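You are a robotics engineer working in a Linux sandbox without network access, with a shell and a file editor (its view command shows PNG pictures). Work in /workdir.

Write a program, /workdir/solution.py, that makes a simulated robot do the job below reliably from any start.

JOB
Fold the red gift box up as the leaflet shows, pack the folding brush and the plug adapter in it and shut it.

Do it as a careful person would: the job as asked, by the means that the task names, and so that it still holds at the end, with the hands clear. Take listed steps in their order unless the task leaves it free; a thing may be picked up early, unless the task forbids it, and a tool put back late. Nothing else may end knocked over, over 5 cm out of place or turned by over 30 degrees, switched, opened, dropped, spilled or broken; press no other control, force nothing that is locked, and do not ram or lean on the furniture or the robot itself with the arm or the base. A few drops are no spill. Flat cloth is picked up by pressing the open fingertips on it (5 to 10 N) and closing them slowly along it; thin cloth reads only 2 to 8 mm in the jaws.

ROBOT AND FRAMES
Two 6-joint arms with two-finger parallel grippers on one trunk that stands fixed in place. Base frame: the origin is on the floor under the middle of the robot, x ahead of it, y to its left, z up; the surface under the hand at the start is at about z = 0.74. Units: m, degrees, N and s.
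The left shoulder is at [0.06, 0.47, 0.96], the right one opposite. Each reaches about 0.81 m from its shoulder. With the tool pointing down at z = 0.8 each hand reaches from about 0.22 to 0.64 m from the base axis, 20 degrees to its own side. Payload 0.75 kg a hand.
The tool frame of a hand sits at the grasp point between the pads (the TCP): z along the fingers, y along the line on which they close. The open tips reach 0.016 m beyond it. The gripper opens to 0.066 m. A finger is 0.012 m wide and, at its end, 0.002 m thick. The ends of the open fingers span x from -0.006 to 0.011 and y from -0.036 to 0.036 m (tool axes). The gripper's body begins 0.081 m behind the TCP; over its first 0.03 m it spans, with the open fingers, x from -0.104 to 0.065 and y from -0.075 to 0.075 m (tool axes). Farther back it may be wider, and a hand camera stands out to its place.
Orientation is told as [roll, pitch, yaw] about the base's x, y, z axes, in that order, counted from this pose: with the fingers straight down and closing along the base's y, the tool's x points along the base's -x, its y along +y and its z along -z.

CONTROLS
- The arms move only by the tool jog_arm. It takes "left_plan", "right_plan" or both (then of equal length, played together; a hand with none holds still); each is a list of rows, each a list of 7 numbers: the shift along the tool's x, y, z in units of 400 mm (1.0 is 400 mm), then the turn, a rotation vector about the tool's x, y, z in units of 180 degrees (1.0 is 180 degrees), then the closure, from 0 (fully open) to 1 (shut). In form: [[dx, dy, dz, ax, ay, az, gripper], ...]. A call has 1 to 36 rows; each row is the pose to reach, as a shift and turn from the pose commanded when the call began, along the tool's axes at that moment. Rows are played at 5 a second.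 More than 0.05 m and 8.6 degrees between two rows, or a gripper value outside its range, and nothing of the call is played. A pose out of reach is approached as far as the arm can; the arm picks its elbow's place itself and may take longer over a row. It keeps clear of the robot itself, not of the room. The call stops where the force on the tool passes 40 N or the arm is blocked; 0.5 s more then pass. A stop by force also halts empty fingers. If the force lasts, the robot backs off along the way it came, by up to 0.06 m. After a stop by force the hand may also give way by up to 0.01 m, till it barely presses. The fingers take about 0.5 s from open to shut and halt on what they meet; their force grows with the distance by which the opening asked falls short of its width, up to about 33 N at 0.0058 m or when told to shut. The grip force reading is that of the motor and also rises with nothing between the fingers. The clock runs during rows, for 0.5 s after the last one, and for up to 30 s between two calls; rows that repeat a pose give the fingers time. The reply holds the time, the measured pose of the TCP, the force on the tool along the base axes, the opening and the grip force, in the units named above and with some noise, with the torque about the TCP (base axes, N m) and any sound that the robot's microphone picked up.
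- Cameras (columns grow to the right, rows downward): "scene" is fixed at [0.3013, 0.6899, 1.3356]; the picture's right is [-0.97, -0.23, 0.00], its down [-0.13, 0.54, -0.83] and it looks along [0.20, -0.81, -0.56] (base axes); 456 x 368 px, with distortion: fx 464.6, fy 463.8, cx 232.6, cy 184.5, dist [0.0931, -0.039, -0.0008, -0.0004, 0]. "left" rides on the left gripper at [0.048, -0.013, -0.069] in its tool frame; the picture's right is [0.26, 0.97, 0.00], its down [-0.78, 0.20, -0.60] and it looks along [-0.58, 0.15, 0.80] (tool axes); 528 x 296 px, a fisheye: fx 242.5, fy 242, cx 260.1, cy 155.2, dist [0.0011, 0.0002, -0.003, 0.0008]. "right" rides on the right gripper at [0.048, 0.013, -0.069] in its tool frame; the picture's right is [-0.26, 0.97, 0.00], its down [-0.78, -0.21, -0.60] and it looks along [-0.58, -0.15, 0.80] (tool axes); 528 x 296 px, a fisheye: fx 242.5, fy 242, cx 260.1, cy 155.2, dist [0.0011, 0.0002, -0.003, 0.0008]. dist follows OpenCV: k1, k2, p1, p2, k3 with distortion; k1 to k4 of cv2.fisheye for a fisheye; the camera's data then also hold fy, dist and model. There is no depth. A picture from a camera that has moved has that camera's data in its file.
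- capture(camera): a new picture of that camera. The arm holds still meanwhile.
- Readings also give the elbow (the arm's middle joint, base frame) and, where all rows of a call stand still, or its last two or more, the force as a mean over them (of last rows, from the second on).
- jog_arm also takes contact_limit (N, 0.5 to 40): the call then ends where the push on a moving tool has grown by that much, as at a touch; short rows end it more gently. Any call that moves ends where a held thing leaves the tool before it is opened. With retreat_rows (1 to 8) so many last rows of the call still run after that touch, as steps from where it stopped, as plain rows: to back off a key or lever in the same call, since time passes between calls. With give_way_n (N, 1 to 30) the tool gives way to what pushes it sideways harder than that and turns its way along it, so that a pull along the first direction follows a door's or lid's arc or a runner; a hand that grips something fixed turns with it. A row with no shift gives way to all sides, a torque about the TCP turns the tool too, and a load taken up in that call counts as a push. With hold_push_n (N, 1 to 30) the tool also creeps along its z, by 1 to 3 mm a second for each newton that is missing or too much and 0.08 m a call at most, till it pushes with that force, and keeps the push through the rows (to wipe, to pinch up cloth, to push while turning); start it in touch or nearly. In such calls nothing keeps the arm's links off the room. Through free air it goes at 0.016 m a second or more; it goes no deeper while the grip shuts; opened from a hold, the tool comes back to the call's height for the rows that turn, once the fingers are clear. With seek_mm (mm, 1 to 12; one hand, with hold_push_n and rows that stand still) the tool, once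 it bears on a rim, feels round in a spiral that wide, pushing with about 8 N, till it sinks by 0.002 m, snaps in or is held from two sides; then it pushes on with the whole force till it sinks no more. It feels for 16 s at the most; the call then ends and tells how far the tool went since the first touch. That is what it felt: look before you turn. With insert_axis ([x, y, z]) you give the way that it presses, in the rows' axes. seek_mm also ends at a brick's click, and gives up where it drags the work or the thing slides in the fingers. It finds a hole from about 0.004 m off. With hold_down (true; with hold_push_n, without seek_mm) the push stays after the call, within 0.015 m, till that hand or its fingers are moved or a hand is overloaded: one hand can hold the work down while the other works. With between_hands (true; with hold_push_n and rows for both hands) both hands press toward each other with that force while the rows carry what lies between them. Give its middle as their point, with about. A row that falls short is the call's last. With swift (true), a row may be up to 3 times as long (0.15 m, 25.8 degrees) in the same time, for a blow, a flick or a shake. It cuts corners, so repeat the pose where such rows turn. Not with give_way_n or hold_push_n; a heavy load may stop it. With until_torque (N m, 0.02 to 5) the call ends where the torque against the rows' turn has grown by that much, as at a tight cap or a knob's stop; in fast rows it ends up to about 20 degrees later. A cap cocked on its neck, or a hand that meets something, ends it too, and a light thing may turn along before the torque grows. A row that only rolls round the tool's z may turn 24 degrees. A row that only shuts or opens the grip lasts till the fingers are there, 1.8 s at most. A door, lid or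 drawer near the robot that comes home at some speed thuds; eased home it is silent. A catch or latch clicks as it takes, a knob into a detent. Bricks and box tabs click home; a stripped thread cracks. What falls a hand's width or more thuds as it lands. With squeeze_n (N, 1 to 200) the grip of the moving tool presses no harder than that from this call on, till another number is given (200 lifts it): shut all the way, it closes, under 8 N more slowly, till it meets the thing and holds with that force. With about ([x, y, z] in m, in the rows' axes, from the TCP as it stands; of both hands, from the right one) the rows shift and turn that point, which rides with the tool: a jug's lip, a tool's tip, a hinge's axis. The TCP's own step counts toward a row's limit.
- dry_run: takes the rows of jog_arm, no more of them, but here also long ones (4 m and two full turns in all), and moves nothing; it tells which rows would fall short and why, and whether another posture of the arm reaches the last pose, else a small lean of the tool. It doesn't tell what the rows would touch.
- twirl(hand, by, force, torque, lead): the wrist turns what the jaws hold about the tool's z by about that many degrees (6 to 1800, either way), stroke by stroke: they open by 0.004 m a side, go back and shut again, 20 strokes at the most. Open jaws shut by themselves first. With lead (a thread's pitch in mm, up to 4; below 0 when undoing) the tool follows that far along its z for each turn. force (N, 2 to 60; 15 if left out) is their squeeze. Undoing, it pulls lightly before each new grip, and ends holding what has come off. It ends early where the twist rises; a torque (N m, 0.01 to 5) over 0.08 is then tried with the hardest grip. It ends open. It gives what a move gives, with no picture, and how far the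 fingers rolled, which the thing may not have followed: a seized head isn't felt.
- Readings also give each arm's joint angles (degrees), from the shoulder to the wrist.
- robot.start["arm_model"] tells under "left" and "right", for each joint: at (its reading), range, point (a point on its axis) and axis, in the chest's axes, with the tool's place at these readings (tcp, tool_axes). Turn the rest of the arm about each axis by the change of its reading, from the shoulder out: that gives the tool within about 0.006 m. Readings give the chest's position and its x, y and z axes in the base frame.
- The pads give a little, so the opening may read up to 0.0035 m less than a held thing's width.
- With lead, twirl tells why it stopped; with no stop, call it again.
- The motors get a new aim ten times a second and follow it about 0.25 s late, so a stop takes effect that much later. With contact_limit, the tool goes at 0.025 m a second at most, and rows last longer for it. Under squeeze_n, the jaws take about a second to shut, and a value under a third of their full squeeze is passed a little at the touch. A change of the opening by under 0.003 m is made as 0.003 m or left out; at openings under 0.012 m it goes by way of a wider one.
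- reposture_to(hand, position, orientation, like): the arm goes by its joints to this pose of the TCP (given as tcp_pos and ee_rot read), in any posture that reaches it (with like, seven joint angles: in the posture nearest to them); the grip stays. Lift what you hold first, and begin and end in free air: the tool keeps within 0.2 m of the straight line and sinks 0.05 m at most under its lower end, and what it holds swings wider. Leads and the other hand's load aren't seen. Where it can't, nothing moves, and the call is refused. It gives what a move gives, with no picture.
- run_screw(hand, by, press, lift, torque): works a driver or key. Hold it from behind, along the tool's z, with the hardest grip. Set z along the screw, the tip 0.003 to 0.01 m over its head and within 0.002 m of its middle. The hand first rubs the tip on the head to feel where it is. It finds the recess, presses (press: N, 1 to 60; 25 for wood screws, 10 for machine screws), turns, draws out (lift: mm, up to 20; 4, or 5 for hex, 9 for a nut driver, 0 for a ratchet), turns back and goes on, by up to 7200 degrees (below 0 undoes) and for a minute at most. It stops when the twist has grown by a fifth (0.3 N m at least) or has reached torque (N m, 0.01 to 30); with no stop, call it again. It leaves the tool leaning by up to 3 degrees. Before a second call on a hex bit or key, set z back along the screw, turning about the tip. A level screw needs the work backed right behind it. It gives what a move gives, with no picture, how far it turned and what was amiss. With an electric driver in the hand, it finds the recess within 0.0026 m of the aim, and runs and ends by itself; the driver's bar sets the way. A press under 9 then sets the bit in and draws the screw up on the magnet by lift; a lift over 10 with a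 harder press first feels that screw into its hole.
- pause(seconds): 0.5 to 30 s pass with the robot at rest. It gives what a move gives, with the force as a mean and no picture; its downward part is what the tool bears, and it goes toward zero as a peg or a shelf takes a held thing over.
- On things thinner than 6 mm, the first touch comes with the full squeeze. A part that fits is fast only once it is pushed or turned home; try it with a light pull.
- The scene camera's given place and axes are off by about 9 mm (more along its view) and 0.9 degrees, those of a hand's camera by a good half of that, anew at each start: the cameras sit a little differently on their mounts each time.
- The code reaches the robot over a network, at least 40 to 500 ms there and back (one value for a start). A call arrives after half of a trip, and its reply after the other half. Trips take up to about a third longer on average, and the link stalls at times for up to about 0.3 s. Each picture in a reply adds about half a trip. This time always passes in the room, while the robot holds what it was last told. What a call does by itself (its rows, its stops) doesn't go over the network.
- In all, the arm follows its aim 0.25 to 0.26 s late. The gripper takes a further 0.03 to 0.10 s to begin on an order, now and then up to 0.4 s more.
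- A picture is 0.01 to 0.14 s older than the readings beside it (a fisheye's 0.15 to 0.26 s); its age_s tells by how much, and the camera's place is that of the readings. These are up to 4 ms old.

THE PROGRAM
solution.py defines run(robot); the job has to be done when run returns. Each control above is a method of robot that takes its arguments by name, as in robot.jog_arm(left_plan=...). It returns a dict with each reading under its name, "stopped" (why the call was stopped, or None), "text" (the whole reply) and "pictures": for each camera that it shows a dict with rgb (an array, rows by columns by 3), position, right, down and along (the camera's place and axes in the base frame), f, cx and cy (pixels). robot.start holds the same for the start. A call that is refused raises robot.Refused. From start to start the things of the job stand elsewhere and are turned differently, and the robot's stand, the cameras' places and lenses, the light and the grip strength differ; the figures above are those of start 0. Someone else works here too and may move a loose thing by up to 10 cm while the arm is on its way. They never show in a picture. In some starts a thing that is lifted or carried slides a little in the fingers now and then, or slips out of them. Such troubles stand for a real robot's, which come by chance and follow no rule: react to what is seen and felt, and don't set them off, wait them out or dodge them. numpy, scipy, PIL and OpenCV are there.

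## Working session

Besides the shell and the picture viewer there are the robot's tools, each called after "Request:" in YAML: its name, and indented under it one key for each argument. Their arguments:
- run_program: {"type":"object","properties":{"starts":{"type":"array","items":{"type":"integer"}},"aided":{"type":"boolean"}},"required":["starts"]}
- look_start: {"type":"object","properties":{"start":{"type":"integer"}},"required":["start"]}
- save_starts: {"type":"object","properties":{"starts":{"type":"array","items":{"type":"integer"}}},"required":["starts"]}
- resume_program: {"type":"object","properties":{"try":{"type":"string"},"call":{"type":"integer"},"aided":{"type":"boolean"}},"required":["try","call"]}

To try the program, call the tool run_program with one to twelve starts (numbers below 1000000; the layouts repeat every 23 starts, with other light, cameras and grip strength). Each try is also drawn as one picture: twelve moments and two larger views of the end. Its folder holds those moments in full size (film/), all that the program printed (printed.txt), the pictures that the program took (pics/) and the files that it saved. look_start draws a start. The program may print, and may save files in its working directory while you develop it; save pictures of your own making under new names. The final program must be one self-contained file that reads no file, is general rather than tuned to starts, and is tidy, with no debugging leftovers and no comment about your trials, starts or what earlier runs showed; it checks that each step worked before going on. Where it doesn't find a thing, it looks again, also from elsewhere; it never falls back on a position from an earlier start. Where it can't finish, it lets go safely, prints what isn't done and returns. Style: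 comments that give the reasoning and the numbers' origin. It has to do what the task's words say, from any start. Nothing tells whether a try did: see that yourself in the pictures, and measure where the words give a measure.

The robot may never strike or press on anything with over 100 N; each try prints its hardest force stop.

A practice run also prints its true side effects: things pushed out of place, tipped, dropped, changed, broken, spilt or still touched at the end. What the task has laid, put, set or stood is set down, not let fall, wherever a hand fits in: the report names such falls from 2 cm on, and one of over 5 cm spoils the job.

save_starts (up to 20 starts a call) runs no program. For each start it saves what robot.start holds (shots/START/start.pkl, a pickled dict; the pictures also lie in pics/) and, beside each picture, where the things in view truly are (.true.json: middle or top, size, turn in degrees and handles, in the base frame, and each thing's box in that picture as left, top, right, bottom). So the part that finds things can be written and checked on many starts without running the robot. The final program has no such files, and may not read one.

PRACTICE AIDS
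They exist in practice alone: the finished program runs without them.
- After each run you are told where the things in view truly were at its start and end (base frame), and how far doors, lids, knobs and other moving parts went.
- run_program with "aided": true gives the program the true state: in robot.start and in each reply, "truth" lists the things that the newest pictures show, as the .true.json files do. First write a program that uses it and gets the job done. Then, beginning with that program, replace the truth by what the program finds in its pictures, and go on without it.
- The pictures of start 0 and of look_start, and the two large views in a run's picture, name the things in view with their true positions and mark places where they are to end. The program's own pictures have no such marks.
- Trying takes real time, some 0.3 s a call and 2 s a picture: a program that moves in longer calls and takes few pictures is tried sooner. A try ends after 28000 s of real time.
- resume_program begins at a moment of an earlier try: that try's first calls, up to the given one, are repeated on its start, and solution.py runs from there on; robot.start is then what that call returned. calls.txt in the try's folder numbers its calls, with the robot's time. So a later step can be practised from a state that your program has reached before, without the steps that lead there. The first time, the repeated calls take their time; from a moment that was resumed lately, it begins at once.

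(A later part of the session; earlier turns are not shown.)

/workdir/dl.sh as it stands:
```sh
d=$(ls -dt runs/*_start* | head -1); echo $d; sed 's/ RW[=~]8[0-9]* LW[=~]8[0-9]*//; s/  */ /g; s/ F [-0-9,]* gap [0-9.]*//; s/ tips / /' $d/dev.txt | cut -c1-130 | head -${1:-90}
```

Request:
resume_program:
  try: "142_start854652"
  call: 823
  aided: true

```text
start 854652: the program ran to its end; ended at 1673 s after 69 calls; force stops 0; side effects: none; picture: runs/155_start854652/film.png
truly, at the start (base frame, m): red gift box middle [0.351, -0.144, 0.741], turned 21.0 degrees; folding brush middle [0.553, 0.026, 0.75], turned 32.0 degrees; red gift box inside top [0.35, -0.142, 0.743], turned 21.0 degrees; plug adapter middle [0.57, -0.083, 0.751], turned -131.0 degrees; red gift box right lid wing middle [0.383, 0.071, 0.741], turned to 0.0 degrees (shut 90.0, open 0.0); red gift box lid flap middle [0.253, 0.109, 0.741], turned to -0.0 degrees (shut 90.0, open 0.0); red gift box lid middle [0.284, 0.029, 0.741], turned to -0.0 degrees (shut 90.0, open 0.0); short finger middle [0.465, 0.145, 0.76], turned -90.0 degrees; long finger middle [0.465, 0.195, 0.766], turned -90.0 degrees; red gift box inner wall middle [0.408, -0.291, 0.741], turned to -0.0 degrees (shut 90.0, open 0.0); red gift box right back ear middle [0.429, -0.014, 0.741], turned to 0.0 degrees (shut 90.0, open 0.0); long finger middle [0.515, 0.145, 0.766], turned -90.0 degrees; red gift box back wall middle [0.316, -0.055, 0.741], turned to -0.0 degrees (shut 90.0, open 0.0); red gift box wall top middle [0.397, -0.262, 0.741], turned to -0.0 degrees (shut 90.0, open 0.0); short finger middle [0.515, 0.195, 0.76], turned -90.0 degrees; red gift box front wall middle [0.385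, -0.232, 0.741], turned to -0.0 degrees (shut 90.0, open 0.0)
truly, at the end (base frame, m): red gift box middle [0.459, 0.029, 0.741], turned 93.0 degrees; red gift box left lid wing middle [0.451, -0.06, 0.825], turned to 87.0 degrees (shut 90.0, open 0.0); red gift box right lid wing middle [0.442, 0.116, 0.825], turned to 86.8 degrees (shut 90.0, open 0.0); red gift box lid middle [0.431, 0.027, 0.839], turned to 56.9 degrees (shut 90.0, open 0.0); red gift box lid flap middle [0.496, 0.031, 0.865], turned to 76.2 degrees (shut 90.0, open 0.0); red gift box left back ear middle [0.398, -0.037, 0.77], turned to 89.0 degrees (shut 90.0, open 0.0); red gift box right back ear middle [0.392, 0.088, 0.77], turned to 89.0 degrees (shut 90.0, open 0.0); red gift box left side middle [0.463, -0.063, 0.77], turned to 89.2 degrees (shut 90.0, open 0.0); red gift box right side middle [0.454, 0.121, 0.77], turned to 89.1 degrees (shut 90.0, open 0.0); red gift box back wall middle [0.388, 0.025, 0.77], turned to 81.9 degrees (shut 90.0, open 0.0); short finger middle [0.465, 0.145, 0.76], turned -90.0 degrees; long finger middle [0.465, 0.195, 0.766], turned -90.0 degrees; red gift box wall top middle [0.522, 0.032, 0.799], turned to 81.0 degrees (shut 90.0, open 0.0); long finger middle [0.515, 0.145, 0.766], turned -90.0 degrees; short finger middle [0.515, 0.195, 0.76], turned -90.0 degrees; red gift box inner wall middle [0.518, 0.032, 0.771], turned to 98.2 degrees (shut 90.0, open 0.0)
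truly, parts that move: red gift box right lid wing turns from 90 (shut) to 0 (open) degrees: 0 at the start, 0 to 86.8 on the way, 86.8 at the end; red gift box lid flap turns from 90 (shut) to 0 (open) degrees: -0 at the start, -0 to 76.6 on the way, 76.2 at the end; red gift box lid turns from 90 (shut) to 0 (open) degrees: -0 at the start, -0 to 56.9 on the way, 56.9 at the end; red gift box inner wall turns from 90 (shut) to 0 (open) degrees: -0 at the start, -0 to 98.2 on the way, 98.2 at the end; red gift box right back ear turns from 90 (shut) to 0 (open) degrees: 0 at the start, 0 to 89.4 on the way, 89 at the end; red gift box back wall turns from 90 (shut) to 0 (open) degrees: -0 at the start, -0 to 81.9 on the way, 81.9 at the end; red gift box wall top turns from 90 (shut) to 0 (open) degrees: -0 at the start, -0 to 81 on the way, 81 at the end; red gift box front wall turns from 90 (shut) to 0 (open) degrees: -0 at the start, -0 to 89.6 on the way, 89.6 at the end
```

```bash
cd /workdir; sh dl.sh 32
```

```text
runs/155_start854652
762 start r off -0,0,1 -108.6,113.0,231.0 -144.8,58.1,231.1 (391 11 89.1) back=78 lid=54 flap=77
770 look 0.004 0.004 0.004 (391 10 89.1) back=78 lid=56 flap=76 | err -0 -1 0.0 
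== 10 tuck the wings and the flap in
770 station L None
774 glance r 0.049 0.7 -0.5 0.0 
775 r off -1,1,-3 -13.1,86.7,54.7 -12.7,45.3,98.3 (391 12 89.2) back=78 lid=54 flap=77
776 r off 2,3,1 -12.0,84.9,55.8 -11.9,43.7,99.6 (406 15 89.6) back=78 lid=55 flap=77
777 r off 7,2,8 -11.4,92.1,55.6 -11.2,46.2,94.9 (414 18 89.1) back=79 lid=55 flap=76
Starting the step over: the finger did not get behind the box.
778 r off 6,3,8 -11.6,96.4,53.3 -12.0,45.9,95.8 (416 18 89.3) back=79 lid=55 flap=76
779 r off 1,1,-0 -29.1,119.2,74.1 -29.7,68.7,116.6 (416 17 89.6) back=79 lid=55 flap=76
784 look 0.003 0.003 0.003 (416 17 89.5) back=79 lid=55 flap=76 | err -0 -1 -0.1 
784 station L None
788 glance r 0.049 0.5 -0.6 -0.2 
789 r off -0,1,-0 -10.9,85.6,57.1 -10.7,44.5,100.9 (416 17 89.6) back=79 lid=55 flap=76
790 r off 2,2,2 -9.8,82.0,56.6 -10.3,40.9,100.5 (429 20 90.4) back=79 lid=55 flap=76
791 r off 6,1,8 -9.4,89.6,55.3 -10.0,43.5,94.8 (438 24 90.6) back=80 lid=56 flap=76
Starting the step over: the finger did not get behind the box.
792 r off 6,1,6 -8.8,93.6,52.1 -10.0,43.2,94.7 (440 24 90.8) back=80 lid=55 flap=76
793 r off 0,-1,1 -26.5,116.3,75.9 -28.0,65.9,118.0 (440 23 90.9) back=80 lid=55 flap=76
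800 look 0.006 0.006 0.006 (440 22 90.8) back=80 lid=56 flap=76 | err 0 -1 -0.2 
800 station L None
804 glance r 0.049 0.6 -0.6 -0.1 
805 r off 1,0,1 -9.1,82.7,58.6 -9.5,41.4,101.7 (440 23 90.9) back=80 lid=55 flap=76
806 r off 3,3,2 -9.1,79.0,56.2 -9.1,37.7,99.4 (449 25 91.1) back=80 lid=56 flap=76
807 r off 7,-0,9 -7.5,84.0,56.7 -8.7,38.3,96.1 (457 29 92.7) back=81 lid=56 flap=76
Starting the step over: the finger did not get behind the box.
808 r off 6,1,7 -7.5,89.0,52.7 -9.4,38.5,95.2 (459 29 92.8) back=82 lid=56 flap=76
809 r off 2,-1,1 -23.4,112.8,75.5 -25.6,62.0,117.6 (459 29 92.9) back=82 lid=57 flap=76
814 look 0.009 0.009 0.009 (459 28 92.6) back=82 lid=57 flap=76 | err -0 -1 -0.3 
Starting the step over: the box cannot be taken hold of to move it.
818 look 0.008 0.008 (459 27 92.8) back=82 lid=57 flap=76 | err 0 -1 -0.1 
```

```bash
cd /workdir && cat opt.json && diff src/shut.py src_v5/shut.py; cat mk.sh; wc -l src/*.py final_v5.py
```

```text
{}
109d108
< LEVEL = 92                        # the lid ends up to 4 degrees short of its aim; from under 86 it may spring open
113,124d111
< def pin_front(bench, arm):
<     """Press the box down by a corner of its front wall, the only place there that the flap leaves free."""
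<     box, scenery = bench.box, bench.scenery()
<     lid = np.vstack([state.points(family("lid")) for state in (box, box.but(back=90))])
<     tips = [pressing((72, -63, 58), heading, tilt, 0, 0) for heading in range(120, 200, 10) for tilt in (42, 52)]
<     ways = [Way(None, np.array([T @ move(0, 0, -30), T]), 0) for T in tips]
<     spare = [min(bench.ease(arm, box.pose @ way.poses, 0, scenery), hand_distance(way.poses, 0, lid).min()) for way in ways]
<     if not np.nanmax(spare) > 0:
<         raise Trouble("there is no room for a finger on the front wall")
<     bench.hold(arm, ways[np.nanargmax(spare)], 5)
< 
< 
129,131d115
<     # If such a lid has sprung open again, its back wall leans out (mm) and its wings ride on the back ears.
<     # Any push on the lid then jams it, so the wall is set upright first.
<     lean = 57 * np.cos(np.radians(box["back"])) * (wings_in and box["back"] < 85)
148,150c132
<     first = min(box["lid"] - 3, low + 2) if lean else low + 2
<     backing = [at_back(box, first, 30, max(15, lean + 8)), at_back(box, first, 8, max(12, lean + 6)), at_back(box, first, 5),
<                at_back(box, low + 2), at_back(box, LEVEL)]
---
>     backing = [at_back(box, low + 2, 30, 15), at_back(box, low + 2, 5, 12), at_back(box, low + 2), at_back(box, 86)]
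153,155c135
<     if lean and OPT.get("pin"):
<         pin_front(bench, tucker)
<     elif not wings_in:
---
>     if not wings_in:
168,173c148
<     bench.work(backer, backing[1], step=0.005, hold=1)
<     bench.work(backer, backing[2], step=0.005, hold=1)
<     if lean and OPT.get("pin"):
<         bench.leave(tucker)
<     if lean:
<         bench.work(backer, backing[3], step=0.005, hold=1)
---
>     bench.work(backer, *backing[1:3], step=0.005, hold=1)
179c154
<     bench.expect(lid=88, flap=92)
---
>     bench.expect(lid=84, flap=92)
191c166
<     bench.work(backer, *(at_back(box, lid) for lid in np.linspace(75, LEVEL, 8)), push=3, hold=SET)
---
>     bench.work(backer, *(at_back(box, lid) for lid in np.linspace(75, 86, 6)), push=3, hold=3)
cd /workdir; FILES=""; for f in geo shape arm box vision calibrate room items bench station fold pack shut main; do [ -f src/$f.py ] && FILES="$FILES src/$f.py"; done
cat $FILES > full.py
cat full.py devrun.py "$@" > devlib.py
python3 -c "import ast;ast.parse(open('devlib.py').read())"
cat > solution.py <<'F'
import sys,shutil
sys.path.insert(0,'/workdir'); sys.dont_write_bytecode=True
shutil.copy('/workdir/devlib.py','devlib_used.py')
import devlib
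def run(robot): devlib.run(robot)
F
   267 src/arm.py
   254 src/bench.py
   110 src/box.py
    71 src/calibrate.py
   342 src/fold.py
   135 src/geo.py
   127 src/items.py
    35 src/main.py
   356 src/pack.py
    74 src/room.py
    54 src/shape.py
   208 src/shut.py
   317 src/station.py
   223 src/vision.py
  2548 final_v5.py
  5121 total
```

```bash
cd /workdir && cat src/shut.py; cat exp.py
```

```text
# ---------------------------------------------------------------- shutting

def two_tips(one, other, ahead, spin):
    """The hand with its fingertips at two places, pointing as near to `ahead` as they allow."""
    y = unit(one - other) * spin
    z = unit(ahead - y * (ahead @ y))
    return pose(np.transpose([np.cross(y, z), y, z]), (one + other) / 2) @ FINGERTIP


def on_flap(box, x, reach, off=0):
    """A place on the flap's outer face, `reach` mm from its crease."""
    return box.point("flap", x, PANELS["flap"].distance + reach, -off)


def on_lid(box, x, reach, off=0):
    return box.point("lid", x, PANELS["lid"].distance + reach, -off)


def over_corner(box, spin, back, lid, gap=18):
    """The nearly shut fingers astride the outer corner between lid and flap."""
    slope, flap = back + lid - 90, box["flap"] + 5
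    roll = np.clip(slope + flap / 2, 40, 80)
    reach = min(20 + max(0, flap - 60) / 6, gap * np.sin(np.radians(roll - slope)) / np.sin(np.radians(flap)))
    tip = on_flap(box.but(back=back, lid=lid, flap=flap), 0, reach)
    return straddle(pose(p=tip) @ turn(2, 90), roll - 90, gap, spin)


def crease_lid(bench, _):
    """Bend the lid's crease a little, so that it and not the back wall gives when the lid is shut.

    One hand clamps the front wall. The other leads the lid's end round, which keeps the box from tipping.
    The farther the crease has been bent, the softer it is.
    """
    box, bend = bench.box, min(30 + 4 * bench.failures, 50)
    keys = [(box["back"] - 10, 0), (65, 0), (88, 0), (90, 18), (90, bend), (45, 14)]

    def path(spin, keys):
        return np.array([over_corner(box, spin, *key) for key in keys])

    # Leaning out by 42 degrees, the clamp stays clear of the flap.
    clamps = [straddle(move(0, -63, 50) @ turn(2, -90), -42, 24, spin, -12) for spin in SPINS]
    arm, spin, hold = bench.station([Way(spin, path(spin, keys), 18) for spin in SPINS],
                                    [Way(None, np.array([T @ move(0, 0, -35), T]), 26) for T in clamps])
    holder = bench.other(arm)
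    bench.approach(holder, hold.poses[0], 36)
    bench.work(holder, hold.poses[1])
    if bench.grip(holder, holder.goal, 8, push=1) < 5:
        raise Trouble("the front wall was missed")
    bench.approach(arm, path(spin, keys)[0], 18)
    bench.expect(back=45, lid=17)
    bench.lid_bend = bend
    bench.work(arm, *path(spin, steps(keys[:4], 6)))
    bench.work(arm, *path(spin, steps(keys[3:5], 6)), hold=SET)
    bench.work(arm, *path(spin, steps(keys[4:], 10)))
    bench.leave(arm)
    bench.park(arm)
    bench.release(holder, 44)
    bench.leave(holder)


def at_wing(box, side, soft, back, lid, out, up=0, gap=64):
    """One fingertip `up` mm off the place where it pushes the lid; the other on a wing's back, `out` mm off upright.

    A stiff lid is pushed by its flap: that force slants down, so the box hardly slides. A lid with a
    soft crease would buckle under it, and is pushed on its own back, by a hand that leans clear of the flap.
    """
    box, across = box.but(back=back, lid=lid), (86 + out - 47.5) / 1000
    if soft:
        upper, along, lean = on_lid(box, side * 47.5, 97, up + 2), 78, np.interp(back + lid, (90, 145), (-0.35, 0.26))
    else:
        upper, along, lean = on_flap(box, side * 47.5, 8, up), 88, 0.26
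    toward = unit((on_lid(box, 0, along, -37.5) - upper) * (0, 1, 1))
    lower = upper + side * across * X + toward * np.sqrt((gap / 1000) ** 2 - across ** 2)
    return two_tips(upper, lower, np.array([-0.97 * side, lean, -0.8]), -side)


def at_back(box, lid, up=0, out=0, gap=60):
    """One fingertip keeps the lid from rising past that angle; the other backs the box against the tucking."""
    upper = on_lid(box.but(back=90, lid=lid), -ASIDE, 53)
    behind = 0.0665 - upper[1]
    lower = upper + (0, behind, -np.sqrt((gap / 1000) ** 2 - behind ** 2))
    ahead = 0.94 * np.cross(unit(lower - upper), X) + 0.34 * X
    return move(0, out, up) @ two_tips(upper, lower, ahead, -1) @ move(0, 0, -1.5)


def at_flap(box, lid, flap, over, reach, gap, off=0):
    """One fingertip on the flap's back and the other `over` mm above the lid."""
    box = box.but(back=90, lid=lid, flap=flap)
    lower, frame = on_flap(box, ASIDE, reach, off), box.frames()["lid"]
    rise = np.clip((apply(inv(frame), lower)[2] * 1000 + over) / gap, -1, 1)
    upper = lower - gap / 1000 * (rise * frame[:3, 2] + np.sqrt(1 - rise ** 2) * frame[:3, 1])
    ahead = 0.88 * np.cross(unit(upper - lower), X) - 0.47 * X
    return move(0, 0, 2.8) @ two_tips(upper, lower, ahead, 1)


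# Back wall, lid and the wings' play, for a stiff and for a soft lid: the wings are pressed in
# before they reach the sides, and let go once they are between them.
WINGS_IN = [(60, 27, 22), (70, 35, 22), (70, 35, 0), (78, 45, 0), (86, 54, 0), (89, 60, 0), (90, 63, 5), (90, 63, 22)]
SOFT_IN = [(60, 38, 22), (70, 42, 22), (70, 42, 0), (78, 48, 0), (86, 54, 0), (89, 56, 0), (90, 59, 7), (90, 63, 22)]
# Lid, flap, the upper finger's height, the lower one's place and the opening. The flap's edge meets the
# front wall with the lid at 67 degrees, and passes behind it if the flap is bent by over 105 then. It is
# led 20 degrees farther, since arm and box give way; the fingers close in to keep the pad off its crease.
FLAP_IN = [(60, 70, 15, 33, 62), (60, 95, 5, 33, 62), (60, 117, 2, 33, 56), (60, 130, 1, 33, 42),
           (63, 127, 0, 33, 42), (66, 123, 0, 33, 42), (71, 115, 0, 28, 42)]
ASIDE = 9                         # mm off the middle for each hand: enough to pass, too little to turn the box
DRIFT = 18                        # mm by which the lid may draw the box along as it is brought over
LEVEL = 92                        # the lid ends up to 4 degrees short of its aim; from under 86 it may spring open
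SOFTENED = 42                     # bent farther than this, the lid's crease gives before the back wall's does


def pin_front(bench, arm):
    """Press the box down by a corner of its front wall, the only place there that the flap leaves free."""
    box, scenery = bench.box, bench.scenery()
    lid = np.vstack([state.points(family("lid")) for state in (box, box.but(back=90))])
    tips = [pressing((72, -63, 58), heading, tilt, 0, 0) for heading in range(120, 200, 10) for tilt in (42, 52)]
    ways = [Way(None, np.array([T @ move(0, 0, -30), T]), 0) for T in tips]
    spare = [min(bench.ease(arm, box.pose @ way.poses, 0, scenery), hand_distance(way.poses, 0, lid).min()) for way in ways]
    if not np.nanmax(spare) > 0:
        raise Trouble("there is no room for a finger on the front wall")
    bench.hold(arm, ways[np.nanargmax(spare)], 5)


def tuck_lid(bench, _):
    """Both hands bring the lid over with its wings pressed in; then one holds it and one tucks the flap."""
    box, soft = bench.box, bench.lid_bend > SOFTENED
    wings_in = box["back"] > 72 and box["lid"] > 42
    # If such a lid has sprung open again, its back wall leans out (mm) and its wings ride on the back ears.
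    # Any push on the lid then jams it, so the wall is set upright first.
    lean = 57 * np.cos(np.radians(box["back"])) * (wings_in and box["back"] < 85)
    keys = [(box["back"] - 10, box["lid"], 22), (box["back"], box["lid"], 22), *(SOFT_IN if soft else WINGS_IN)]
    keys = keys[-1:] if wings_in else keys
    # If the flap's edge has landed on the front wall, the lid is already lower than the keys begin.
    low, bent = np.clip(box["back"] + box["lid"] - 90, 60, 70), min(box["flap"], 88)
    flap_keys = [(low, bent, np.interp(bent, (55, 70), (25, 12)), 33, 62)]
    flap_keys += [(max(lid, low), flap, *rest) for lid, flap, *rest in FLAP_IN if flap > bent]

    def cup(side, keys, up=0):
        return np.array([at_wing(box, side, soft, *key, up) for key in keys])

    def course(side, ending):
        """A hand's whole way; the end of it also for a box that the lid has drawn along."""
        ending = np.array([*cup(side, keys[-1:], 25), *ending])
        return np.array([*cup(side, keys), *ending, *move(0, -DRIFT * (not wings_in), 0) @ ending[::-1]])

    tucking = [at_flap(box, *flap_keys[0], off=5), *(at_flap(box, *key) for key in flap_keys)]
    first = min(box["lid"] - 3, low + 2) if lean else low + 2
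    backing = [at_back(box, first, 30, max(15, lean + 8)), at_back(box, first, 8, max(12, lean + 6)), at_back(box, first, 5),
               at_back(box, low + 2), at_back(box, LEVEL)]
    tucker = bench.station([Way(None, course(1, tucking), 64, slice(0))], [Way(None, course(-1, backing), 64)])[0]
    backer = bench.other(tucker)
    if lean and OPT.get("pin"):
        pin_front(bench, tucker)
    elif not wings_in:
        bench.approach(tucker, cup(1, keys)[0], 64)
        bench.approach(backer, cup(-1, keys)[0], 64)
        bench.expect(back=90, lid=63, **dict.fromkeys(WINGS, 90))
        bench.lid_bend = keys[-1][1]
        for k in range(len(keys) - 1):
            bench.together([(arm, arm.ik(bench.box.pose @ cup(side, steps(keys[k:k + 2], 7))), None, 0.0)
                            for side, arm in ((1, tucker), (-1, backer))], hold=1)
        bench.work(backer, *cup(-1, keys[-1:], 25))
    bench.approach(backer, backing[0], 60)
    bench.expect(back=90, lid=low + 3)
    if not wings_in:
        bench.glance(backer, shift=DRIFT / 2.5)
    bench.work(backer, backing[1], step=0.005, hold=1)
    bench.work(backer, backing[2], step=0.005, hold=1)
    if lean and OPT.get("pin"):
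        bench.leave(tucker)
    if lean:
        bench.work(backer, backing[3], step=0.005, hold=1)
    if (backer.now - backer.goal)[2, 3] > 0.008:
        raise Trouble("the finger did not get behind the box")
    if not wings_in:
        bench.work(tucker, *cup(1, keys[-1:], 25))
    bench.approach(tucker, tucking[0], 62)
    bench.expect(lid=88, flap=92)
    inward = bench.box.pose[:3, 1]
    for start, end in zip(flap_keys, flap_keys[1:]):
        push = 2 * inward * (end[1] > 80) - 3 * Z * (end[2] < 1)
        leg = steps([start, end], 5)
        joints = tucker.ik(bench.box.pose @ np.array([at_flap(box, *key) for key in leg]))
        bench.play(tucker, joints, gap=leg[:, -1], push=push, hold=1)
    # The flap's edge is only 10 mm down yet: the lid would spring up with the finger that leaves it.
    bench.work(backer, at_back(box, 73), step=0.003, push=2, hold=1)
    away = pose(p=0.01 * (Z - inward)) @ tucker.goal
    bench.go(tucker, away, move(0, 0, 25) @ away, step=0.005, gap=62)
    bench.leave(tucker)
    bench.work(backer, *(at_back(box, lid) for lid in np.linspace(75, LEVEL, 8)), push=3, hold=SET)
    bench.leave(backer, bench.box.pose @ at_back(box, 86, 45, 22))


def press_lid(bench, _):
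    """Push the lid level with shut fingertips near its front edge."""
    box = bench.box

    def at(heading, lid):
        return pressing(1000 * on_lid(box.but(lid=lid), 0, 108), heading, 20, 0, 0)

    start, level = box["lid"] - 12, 180.5 - box["back"]
    arm, heading, _ = bench.station([Way(heading, np.array([at(heading, start), at(heading, level)]), 0)
                                     for heading in range(0, 360, 30)])
    bench.approach(arm, at(heading, start), 0)
    bench.expect(lid=level, flap=90)
    bench.work(arm, *(at(heading, lid) for lid in np.linspace(start, level, 14)), push=1 + bench.failures, hold=SET)
    bench.leave(arm)
import json
OPT=json.load(open('/workdir/opt.json'))
def body(b,resumed):
    if not resumed: chain(b,resumed,10); b.verbose=True; return chain(b,True,12)
    for a in b.arms: a.update(b.robot.start); a.closure=closure_for(a.gap); a.aim=a.q; a.busy=False
    for a in b.arms: b.sync(a,a.q)
    b.seen=b.robot.start.get('truth',b.seen); b._tb=None; b.box=b.box.but(x=388,y=11,yaw=89,back=90,lid=73,flap=92,left_wing=88,right_wing=88)
    r=b.arms[1]; b.view(r); b.tell(r,'start')
    if OPT.get('deep'):
        box=b.box=b.box.but(x=388.5,y=11.1,yaw=88.84); b.verbose=True; r.busy=True
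        for A,H in OPT['deep']:
            b.work(r,*(at_back(box,lid) for lid in np.linspace(75,A,7)),push=3,hold=H)
            b.leave(r, b.box.pose @ at_back(box, 86, 45, 22)); b.view(r); b.tell(r,'left')
        return
    b.view(); b.view(b.arms[0])
    b.box=b.box.but(**{k:b.true[k] for k in ('x','y','yaw')}); b.verbose=True
    b.expect(**{k:b.true[k] for k in ('back','lid','flap')}); b.look(); b.lid_bend=OPT.get('bend',63)
    chain(b,True,12)
```

```bash
cd /workdir && echo '{"pin":1}' > opt.json && sh mk.sh exp.py && cat dl.sh && sed -n 1,254p src/bench.py
```

```text
d=$(ls -dt runs/*_start* | head -1); echo $d; sed 's/ RW[=~]8[0-9]* LW[=~]8[0-9]*//; s/  */ /g; s/ F [-0-9,]* gap [0-9.]*//; s/ tips / /' $d/dev.txt | cut -c1-130 | head -${1:-90}


# --------------------------------------------------------------- the bench

class Bench(Body):
    """The robot, with what it knows of the box and the room."""

    def __init__(self, robot):
        super().__init__(robot)
        self.box = None
        self.loose = {}           # creases that were bent since the last look, with their angles before
        self.items = {}           # poses by name of those seen on the table
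        self.boxed = {}           # the same, in the box's frame, of those that lie in it
        self.fallen = set()       # the names of those that have slipped out of the fingers
        self.laid = set()         # and of those that the fingers have set down in the box
        self.lid_bend = 0         # how far the lid's crease has been bent
        self.failures = 0         # how often the present step has been tried in vain
        self.edge = -1.0          # y of the table's right edge
        # Until the table has been surveyed, anything on its far half may be 0.1 m high.
        self.standing = standing_points(0.1 * (CELLS[..., 0] > 0.55))

    def other(self, arm):
        return self.arms[1 - self.arms.index(arm)]

    def lying(self):
        return [item for item in ITEMS if item.name in self.items]

    def scenery(self, *without):
        """Points on what lies and stands around the box."""
        return np.vstack([self.standing] + [item_points(item, self.items[item.name])
                                            for item in self.lying() if item not in without])

    def things(self, arm):
        """Points on all that this arm must not hit."""
        other = self.other(arm)
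        card = [apply(self.box.pose, self.box.points())] if self.box else []
        return np.vstack(card + [self.scenery()] + other.parts(other.q, other.gap))

    def route(self, arm, goal, gap, least=8):
        """A way that passes things by that much (mm): straight out, across by the joints, straight in."""
        things = self.things(arm)
        limit = min(-2, arm.slack(arm.aim[None]) - 0.5)       # an arm at its limits must still get away

        def exits(T, gap):
            for back, up in ((0, 0), (0, 50), (50, 0), (50, 50), (0, 110), (90, 0), (60, 110), (0, 170)):
                end = move(0, 0, up) @ T @ move(0, 0, -back)
                q = arm.ik(polyline([T, end], 0.015, 5))
                if arm.slack(q[1:]) > limit:
                    room = arm.clearance(q, gap, things)
                    if room.min() > min(room[0], least) - 1.5:
                        yield back + up, end, q[-1]

        ways = product(exits(arm.goal, arm.gap), list(exits(goal, gap)), (0, 70, 150, 160, 240, 320))
        best = least, None
        for (out, start, q0), (back, _, q1), rise in sorted(ways, key=lambda w: w[0][0] + w[1][0] + w[2]):
            middle = (q0 + q1) / 2
            if rise > 150:        # a stretched arm gets higher only by swinging up from the shoulder
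                middle[1] -= rise / 1000
            else:
                middle = arm.ik(move(0, 0, rise) @ arm.fk(middle))
            q = np.vstack([np.linspace(q0, middle, 14), np.linspace(middle, q1, 14)])
            if not arm.slack(q) > limit:
                continue
            lowest = 1000 * (apply(arm.fk(q), hand_points(gap))[..., 2].min() - TABLE)
            room = min(arm.clearance(q, max(gap, arm.gap), things).min(), lowest + 10)
            if room > best[0]:
                best = room, ([start] if out else [], [middle, q1] if rise else [q1], [goal] if back else [])
            if room > 25:
                break
        return best[1]

    def reach(self, arm, goal, gap=None):
        """Bring the hand to a true pose, clear of everything; without a gap, its grip stays."""
        width = arm.gap if gap is None else gap
        way = self.route(arm, goal, width)
        if not way and self.send_away(self.other(arm)):
            way = self.route(arm, goal, width)
        if not (way := way or self.route(arm, goal, width, least=3)):
            raise Trouble(f"the {arm.hand} arm has no free way")
        out, across, back = way
        if out:
            self.go(arm, *out)
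        self.swing(arm, *across, gap=gap)
        self.sync(arm, arm.aim)
        if back:
            self.go(arm, *back, hold=1)

    # ---- looking

    def view(self, arm=None):
        pic = self.picture(arm)
        camera = arm.camera(pic["q"]) if arm else camera_pose(pic)
        # Of its own arm, a camera has only the fingers and their rail before it.
        parts = [part for each in self.arms for part in each.parts(each.q, each.gap)[:3 if each is arm else None]]
        return View(pic, camera, STAND_PARTS + parts)

    def aim_camera(self, arm, target, distance=340, slope=40, veer=0):
        """Put the hand's camera that far (mm) from the target, looking down on it from its own side."""
        gap = 66 if arm.empty else arm.gap
        changes = sorted(product((0, 50, 100, 160), (0, -12, 12, -24, 24), (0, -20, 20, -40, 40)),
                         key=lambda c: c[0] / 3 + abs(c[1]) + abs(c[2]) * 0.7)
        for last_resort in (False, True):
            things = self.things(arm)
            for farther, steeper, aside in changes:
                # The clear part of the picture lies about 21 degrees off the fingers' axis.
                T = (pose(p=target) @ turn(2, arm.heading(target) + veer + aside) @ turn(1, -slope - steeper)
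                     @ move(0, 0, distance + farther) @ turn(1, 21) @ DOWN @ move(-48, 0, 69))
                q = arm.ik(T)[None]
                if arm.slack(q) > 5 and arm.clearance(q, gap, things)[0] > 40:
                    if apart(T, arm.goal)[0] > 0.03 or apart(T, arm.goal)[1] > 8 or gap > arm.gap + 5:
                        self.reach(arm, T, None if arm.load else gap)
                    return
            if last_resort or not self.send_away(self.other(arm)):
                raise Trouble(f"the {arm.hand} hand has no place to look from")

    def overview(self, veer=0):
        """Both hands stand back and look at the box."""
        points = apply(self.box.pose, self.box.points())
        target = (points.min(0) + points.max(0)) / 2
        for arm in sorted(self.arms, key=lambda arm: np.linalg.norm(arm.goal[:3, 3] - target)):
            self.aim_camera(arm, target, veer=veer * np.sign(arm.shoulder[1]))
        return [self.view(arm) for arm in self.arms]

    def park(self, arm):
        """Out of the other arm's way."""
        side = np.sign(arm.shoulder[1])
        self.reach(arm, move(350, 380 * side, 1020) @ turn(2, -30 * side) @ DOWN)

    def send_away(self, arm):
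        """Park an arm unless it is at work, and tell whether it was. The other one stays put meanwhile."""
        other = self.other(arm)
        if arm.busy:
            return False
        busy, other.busy = other.busy, True
        try:
            self.park(arm)
        finally:
            other.busy = busy
        return True

    def expect(self, **angles):
        """Take it that creases now stand at these angles, until the next look."""
        self.loose = {name: self.box[name] for name in angles} | self.loose
        self.box = self.box.but(**angles)

    def look(self):
        """See where the box is and how its loose creases stand; if that fails, from other sides too."""
        for veer in (0, -30, 25):
            views = self.overview(veer)
            box = see_box(views, self.box, self.loose)
            # If that fits badly, the box may have been moved, or the creases may have stayed as they were.
            for guess in [self.box] + [self.box.but(**self.loose)] * bool(self.loose):
                if mismatch(views, box) > 0.015:
                    bent = [name for name in PANELS if self.box[name]]
                    again = see_box(views, search_box(views, guess, 140, 48)[0], bent)
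                    box = min(box, again, key=lambda box: mismatch(views, box))
            if mismatch(views, box) < 0.04:
                # Red on red, the double wall's inside is hardly seen; but the tabs leave it no choice.
                self.box, self.loose = box.but(rim=82, inner=98) if box.locked else box, {}
                return
        raise Trouble("the box does not look as it should")

    def glance(self, arm, shift=3.5):
        """A last look from just over the work: it takes out what is left of this arm's errors (about `shift` mm)."""
        views = [self.view(arm)]
        box = see_box(views, self.box, self.loose, shift)
        if mismatch(views, box) < 0.1 and 1000 * apart(box.pose, self.box.pose)[0] < 4 * shift:
            self.box = box
        elif self.failures < 3:   # once three full looks have found it in between, they count for more
            raise Trouble("the box is not where it was")

    def find_blank(self, veer):
        """Search the scene picture and, if that isn't enough, the hands' pictures from more and more places."""
        def search(views):
            # By area the blank is much the same end for end, so its edges tell which way round it lies.
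            found = [search_box(views, Box(x=380, y=-80, yaw=yaw), 300, 42) for yaw in (0, 90, 180, -90)]
            return max(found, key=lambda entry: sum(locate_camera(view, entry[0])[2] for view in views))

        views = [self.view()]
        for y in (None, 0, -200, 200):
            if y is not None:
                for arm in self.arms:
                    self.aim_camera(arm, mm(380, y, 740), distance=400)
                views += [self.view(arm) for arm in self.arms] + [self.view()]
            box, share = search(views)
            if share > 0.35:
                self.box = box
                self.box, share = search(views + self.overview(veer))
                if share > 0.45:
                    return
        raise Trouble("the flat box was not found")

    def calibrate(self):
        """Find the blank and the arms' errors; anew if the blank was moved meanwhile."""
        for arm in self.arms:
            self.sync(arm, arm.q)
        for attempt, veer in enumerate((0, -30, 25, 0)):
            self.find_blank(veer)
            sights, views = {arm: [] for arm in self.arms}, []

            def note(view):
                sight = sight_of(view, self.box)
                views.append(view)
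                if sight:
                    sights[view.pic["arm"]].append(sight)
                    self.box, good = fit_errors(sights, self.box)
                    return good

            for view in self.overview():
                note(view)
            for arm in self.arms:
                self.park(self.other(arm))
                pic = views[self.arms.index(arm)].pic
                for q in telling_postures(arm, pic, self.box, self.things(arm), 10, attempt):
                    if self.route(arm, arm.fk(q), 66):
                        self.reach(arm, arm.fk(q), 66)
                        note(self.view(arm))
            last = self.overview()
            good = [note(view) for view in last][-1]
            for view in views:
                view.camera = view.pic["arm"].camera(view.pic["q"])
            before, after = (see_box(pair, self.box) for pair in (views[:2], last))
            shift, angle = apart(before.pose, after.pose)
            if good and min(good) >= 9 and shift < 0.003 and angle < 1:
                return views
        raise Trouble("the arms could not be calibrated")

    def sweep(self, x):
        """Pictures of a strip across the table, x mm ahead."""
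        views = []
        for arm in self.arms:
            side = np.sign(arm.shoulder[1])
            for y in (-190, -40, 110, 260):
                self.aim_camera(arm, mm(x, side * y, 740), distance=310, slope=35)
                views.append(self.view(arm))
        return views

    def note_item(self, item, views, allowed=True):
        """Search the table as far as the hands get. Gives the item as it lies, or None."""
        x, y, _ = np.moveaxis(CELLS, -1, 0)
        allowed = allowed & (x > 0.15) & (x < 0.73) & (y > self.edge) & (y < 0.5) & (distance_map(self.standing) > 12)
        kinds = KINDS[item.name][:None if item.name in self.fallen else 1]
        T, score, item = max(((*find_item(kind, views, allowed), kind) for kind in kinds), key=lambda entry: entry[1])
        if score > item.least:
            self.items[item.name] = T
            return item

    def survey(self, views):
        """Learn where the table ends and what is on it."""
        views = views[-2:] + self.sweep(580)
        self.edge = table_edge(views, self.box)
        self.standing = standing_points(neighbour_heights(views))
        for item in ITEMS:
            self.note_item(item, views)
```

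Request:
resume_program:
  try: "142_start854652"
  call: 823
  aided: true

```text
start 854652: the program ran to its end; ended at 1669 s after 45 calls; force stops 0; side effects: none; picture: runs/156_start854652/film.png
truly, at the start (base frame, m): red gift box middle [0.351, -0.144, 0.741], turned 21.0 degrees; folding brush middle [0.553, 0.026, 0.75], turned 32.0 degrees; red gift box inside top [0.35, -0.142, 0.743], turned 21.0 degrees; plug adapter middle [0.57, -0.083, 0.751], turned -131.0 degrees; red gift box right lid wing middle [0.383, 0.071, 0.741], turned to 0.0 degrees (shut 90.0, open 0.0); red gift box lid flap middle [0.253, 0.109, 0.741], turned to -0.0 degrees (shut 90.0, open 0.0); red gift box lid middle [0.284, 0.029, 0.741], turned to -0.0 degrees (shut 90.0, open 0.0); short finger middle [0.465, 0.145, 0.76], turned -90.0 degrees; long finger middle [0.465, 0.195, 0.766], turned -90.0 degrees; red gift box inner wall middle [0.408, -0.291, 0.741], turned to -0.0 degrees (shut 90.0, open 0.0); red gift box right back ear middle [0.429, -0.014, 0.741], turned to 0.0 degrees (shut 90.0, open 0.0); long finger middle [0.515, 0.145, 0.766], turned -90.0 degrees; red gift box back wall middle [0.316, -0.055, 0.741], turned to -0.0 degrees (shut 90.0, open 0.0); red gift box wall top middle [0.397, -0.262, 0.741], turned to -0.0 degrees (shut 90.0, open 0.0); short finger middle [0.515, 0.195, 0.76], turned -90.0 degrees; red gift box front wall middle [0.385, -0.232, 0.741], turned to -0.0 degrees (shut 90.0, open 0.0)
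truly, at the end (base frame, m): red gift box right back ear middle [0.333, 0.073, 0.77], turned to 89.5 degrees (shut 90.0, open 0.0); red gift box left back ear middle [0.334, -0.052, 0.77], turned to 89.5 degrees (shut 90.0, open 0.0); red gift box right lid wing middle [0.392, 0.099, 0.778], turned to 88.1 degrees (shut 90.0, open 0.0); red gift box left lid wing middle [0.394, -0.076, 0.778], turned to 88.1 degrees (shut 90.0, open 0.0); red gift box right side middle [0.396, 0.103, 0.77], turned to 89.2 degrees (shut 90.0, open 0.0); red gift box left side middle [0.398, -0.081, 0.77], turned to 89.2 degrees (shut 90.0, open 0.0); red gift box lid middle [0.39, 0.011, 0.799], turned to 91.6 degrees (shut 90.0, open 0.0); red gift box back wall middle [0.329, 0.011, 0.77], turned to 87.7 degrees (shut 90.0, open 0.0); red gift box wall top middle [0.46, 0.012, 0.799], turned to 81.1 degrees (shut 90.0, open 0.0); short finger middle [0.465, 0.145, 0.76], turned -90.0 degrees; long finger middle [0.465, 0.195, 0.766], turned -90.0 degrees; red gift box inner wall middle [0.457, 0.012, 0.771], turned to 98.1 degrees (shut 90.0, open 0.0); red gift box front wall middle [0.464, 0.012, 0.77], turned to 89.6 degrees (shut 90.0, open 0.0); long finger middle [0.515, 0.145, 0.766], turned -90.0 degrees; short finger middle [0.515, 0.195, 0.76], turned -90.0 degrees; long finger middle [0.565, 0.145, 0.766], turned -90.0 degrees
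truly, parts that move: red gift box right lid wing turns from 90 (shut) to 0 (open) degrees: 0 at the start, 0 to 88.1 on the way, 88.1 at the end; red gift box lid flap turns from 90 (shut) to 0 (open) degrees: -0 at the start, -0 to 134.5 on the way, 88.2 at the end; red gift box lid turns from 90 (shut) to 0 (open) degrees: -0 at the start, -0 to 91.6 on the way, 91.6 at the end; red gift box inner wall turns from 90 (shut) to 0 (open) degrees: -0 at the start, -0 to 98.2 on the way, 98.1 at the end; red gift box right back ear turns from 90 (shut) to 0 (open) degrees: 0 at the start, 0 to 89.7 on the way, 89.5 at the end; red gift box back wall turns from 90 (shut) to 0 (open) degrees: -0 at the start, -0 to 87.8 on the way, 87.7 at the end; red gift box wall top turns from 90 (shut) to 0 (open) degrees: -0 at the start, -0 to 81.1 on the way, 81.1 at the end; red gift box front wall turns from 90 (shut) to 0 (open) degrees: -0 at the start, -0 to 89.6 on the way, 89.6 at the end
```

```bash
cd /workdir && sh dl.sh 50; cat runs/156_start854652/printed.txt | tail -5
```

```text
runs/156_start854652
762 start r off -0,0,1 -108.6,113.0,231.0 -144.8,58.1,231.1 (391 11 89.1) back=78 lid=54 flap=77
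770 look 0.004 0.004 0.004 (391 11 89.0) back=78 lid=55 flap=76 | err -0 -1 -0.1 
== 10 tuck the wings and the flap in
770 station L None
774 glance l 0.001 -0.9 0.5 -0.0 
775 l off 1,-2,2 72.5,-64.1,65.2 72.5,-64.1,65.2 (391 11 89.0) back~78 lid~54 flap=77
776 l off -0,-4,2 71.8,-65.4,64.6 71.8,-65.4,64.6 (391 11 89.0) back~78 lid~54 flap=77
780 r off 0,1,0 -9.1,87.6,57.8 -8.9,46.8,102.0 (391 11 89.0) back=76 lid=54 flap~77
781 r off 3,6,-0 -6.3,74.9,54.3 -5.6,34.1,98.4 (391 11 89.2) back=84 lid=53 flap~77
782 l off 1,-0,-1 103.6,-59.1,86.2 103.6,-59.1,86.2 (396 11 90.2) back=84 lid=53 flap=76
783 r off 2,-0,4 -5.8,73.8,51.5 -6.8,27.9,90.3 (397 11 90.0) back=85 lid=62 flap=76
788 l off -2,4,1 7.2,18.9,105.4 6.0,-42.1,94.5 (399 11 89.7) back=84 lid=62 flap=106
789 l off -1,3,3 7.7,24.5,99.7 6.8,-31.8,92.7 (399 11 89.7) back=84 lid=62 flap=122
790 l off -2,4,1 7.0,18.0,101.3 5.9,-22.8,91.7 (399 11 89.8) back=83 lid=61 flap=134
791 l off -3,5,1 6.8,15.0,97.0 5.7,-25.5,85.0 (398 11 89.7) back=84 lid=64 flap=134
792 l off -3,6,-2 6.6,11.3,92.6 5.4,-27.9,77.0 (398 11 89.8) back=85 lid=68 flap=134
793 l off -3,9,-2 6.6,8.1,87.6 5.2,-31.2,71.1 (398 11 90.0) back=86 lid=72 flap=133
794 r off -0,-1,3 -8.2,74.8,47.0 -9.5,24.6,80.1 (398 11 89.9) back=86 lid=72 flap=134
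795 l off -0,-1,-1 7.2,-2.7,127.3 5.7,-60.6,104.2 (398 12 90.4) back=86 lid=72 flap=95
796 l off -0,-1,-1 25.9,-16.2,159.5 24.4,-74.1,136.3 (398 13 90.4) back=86 lid=72 flap=95
797 r off 1,-3,2 -8.1,72.0,33.6 -9.7,19.1,62.2 (398 13 90.5) back=88 lid=91 flap=89
798 r off 3,-1,-1 -4.7,95.3,80.8 -6.1,42.8,109.1 (397 11 90.4) back=88 lid=92 flap=88
804 look 0.006 0.006 0.006 (397 10 90.5) back=91 lid=89 flap=92 | err -0 -1 0.1 flap+4
MARK s11 804 pics 145 wall 705 cpu 2 sim 1668
== 11 press the lid flush
MARK s12 804 pics 145 wall 705 cpu 2 sim 1668
```

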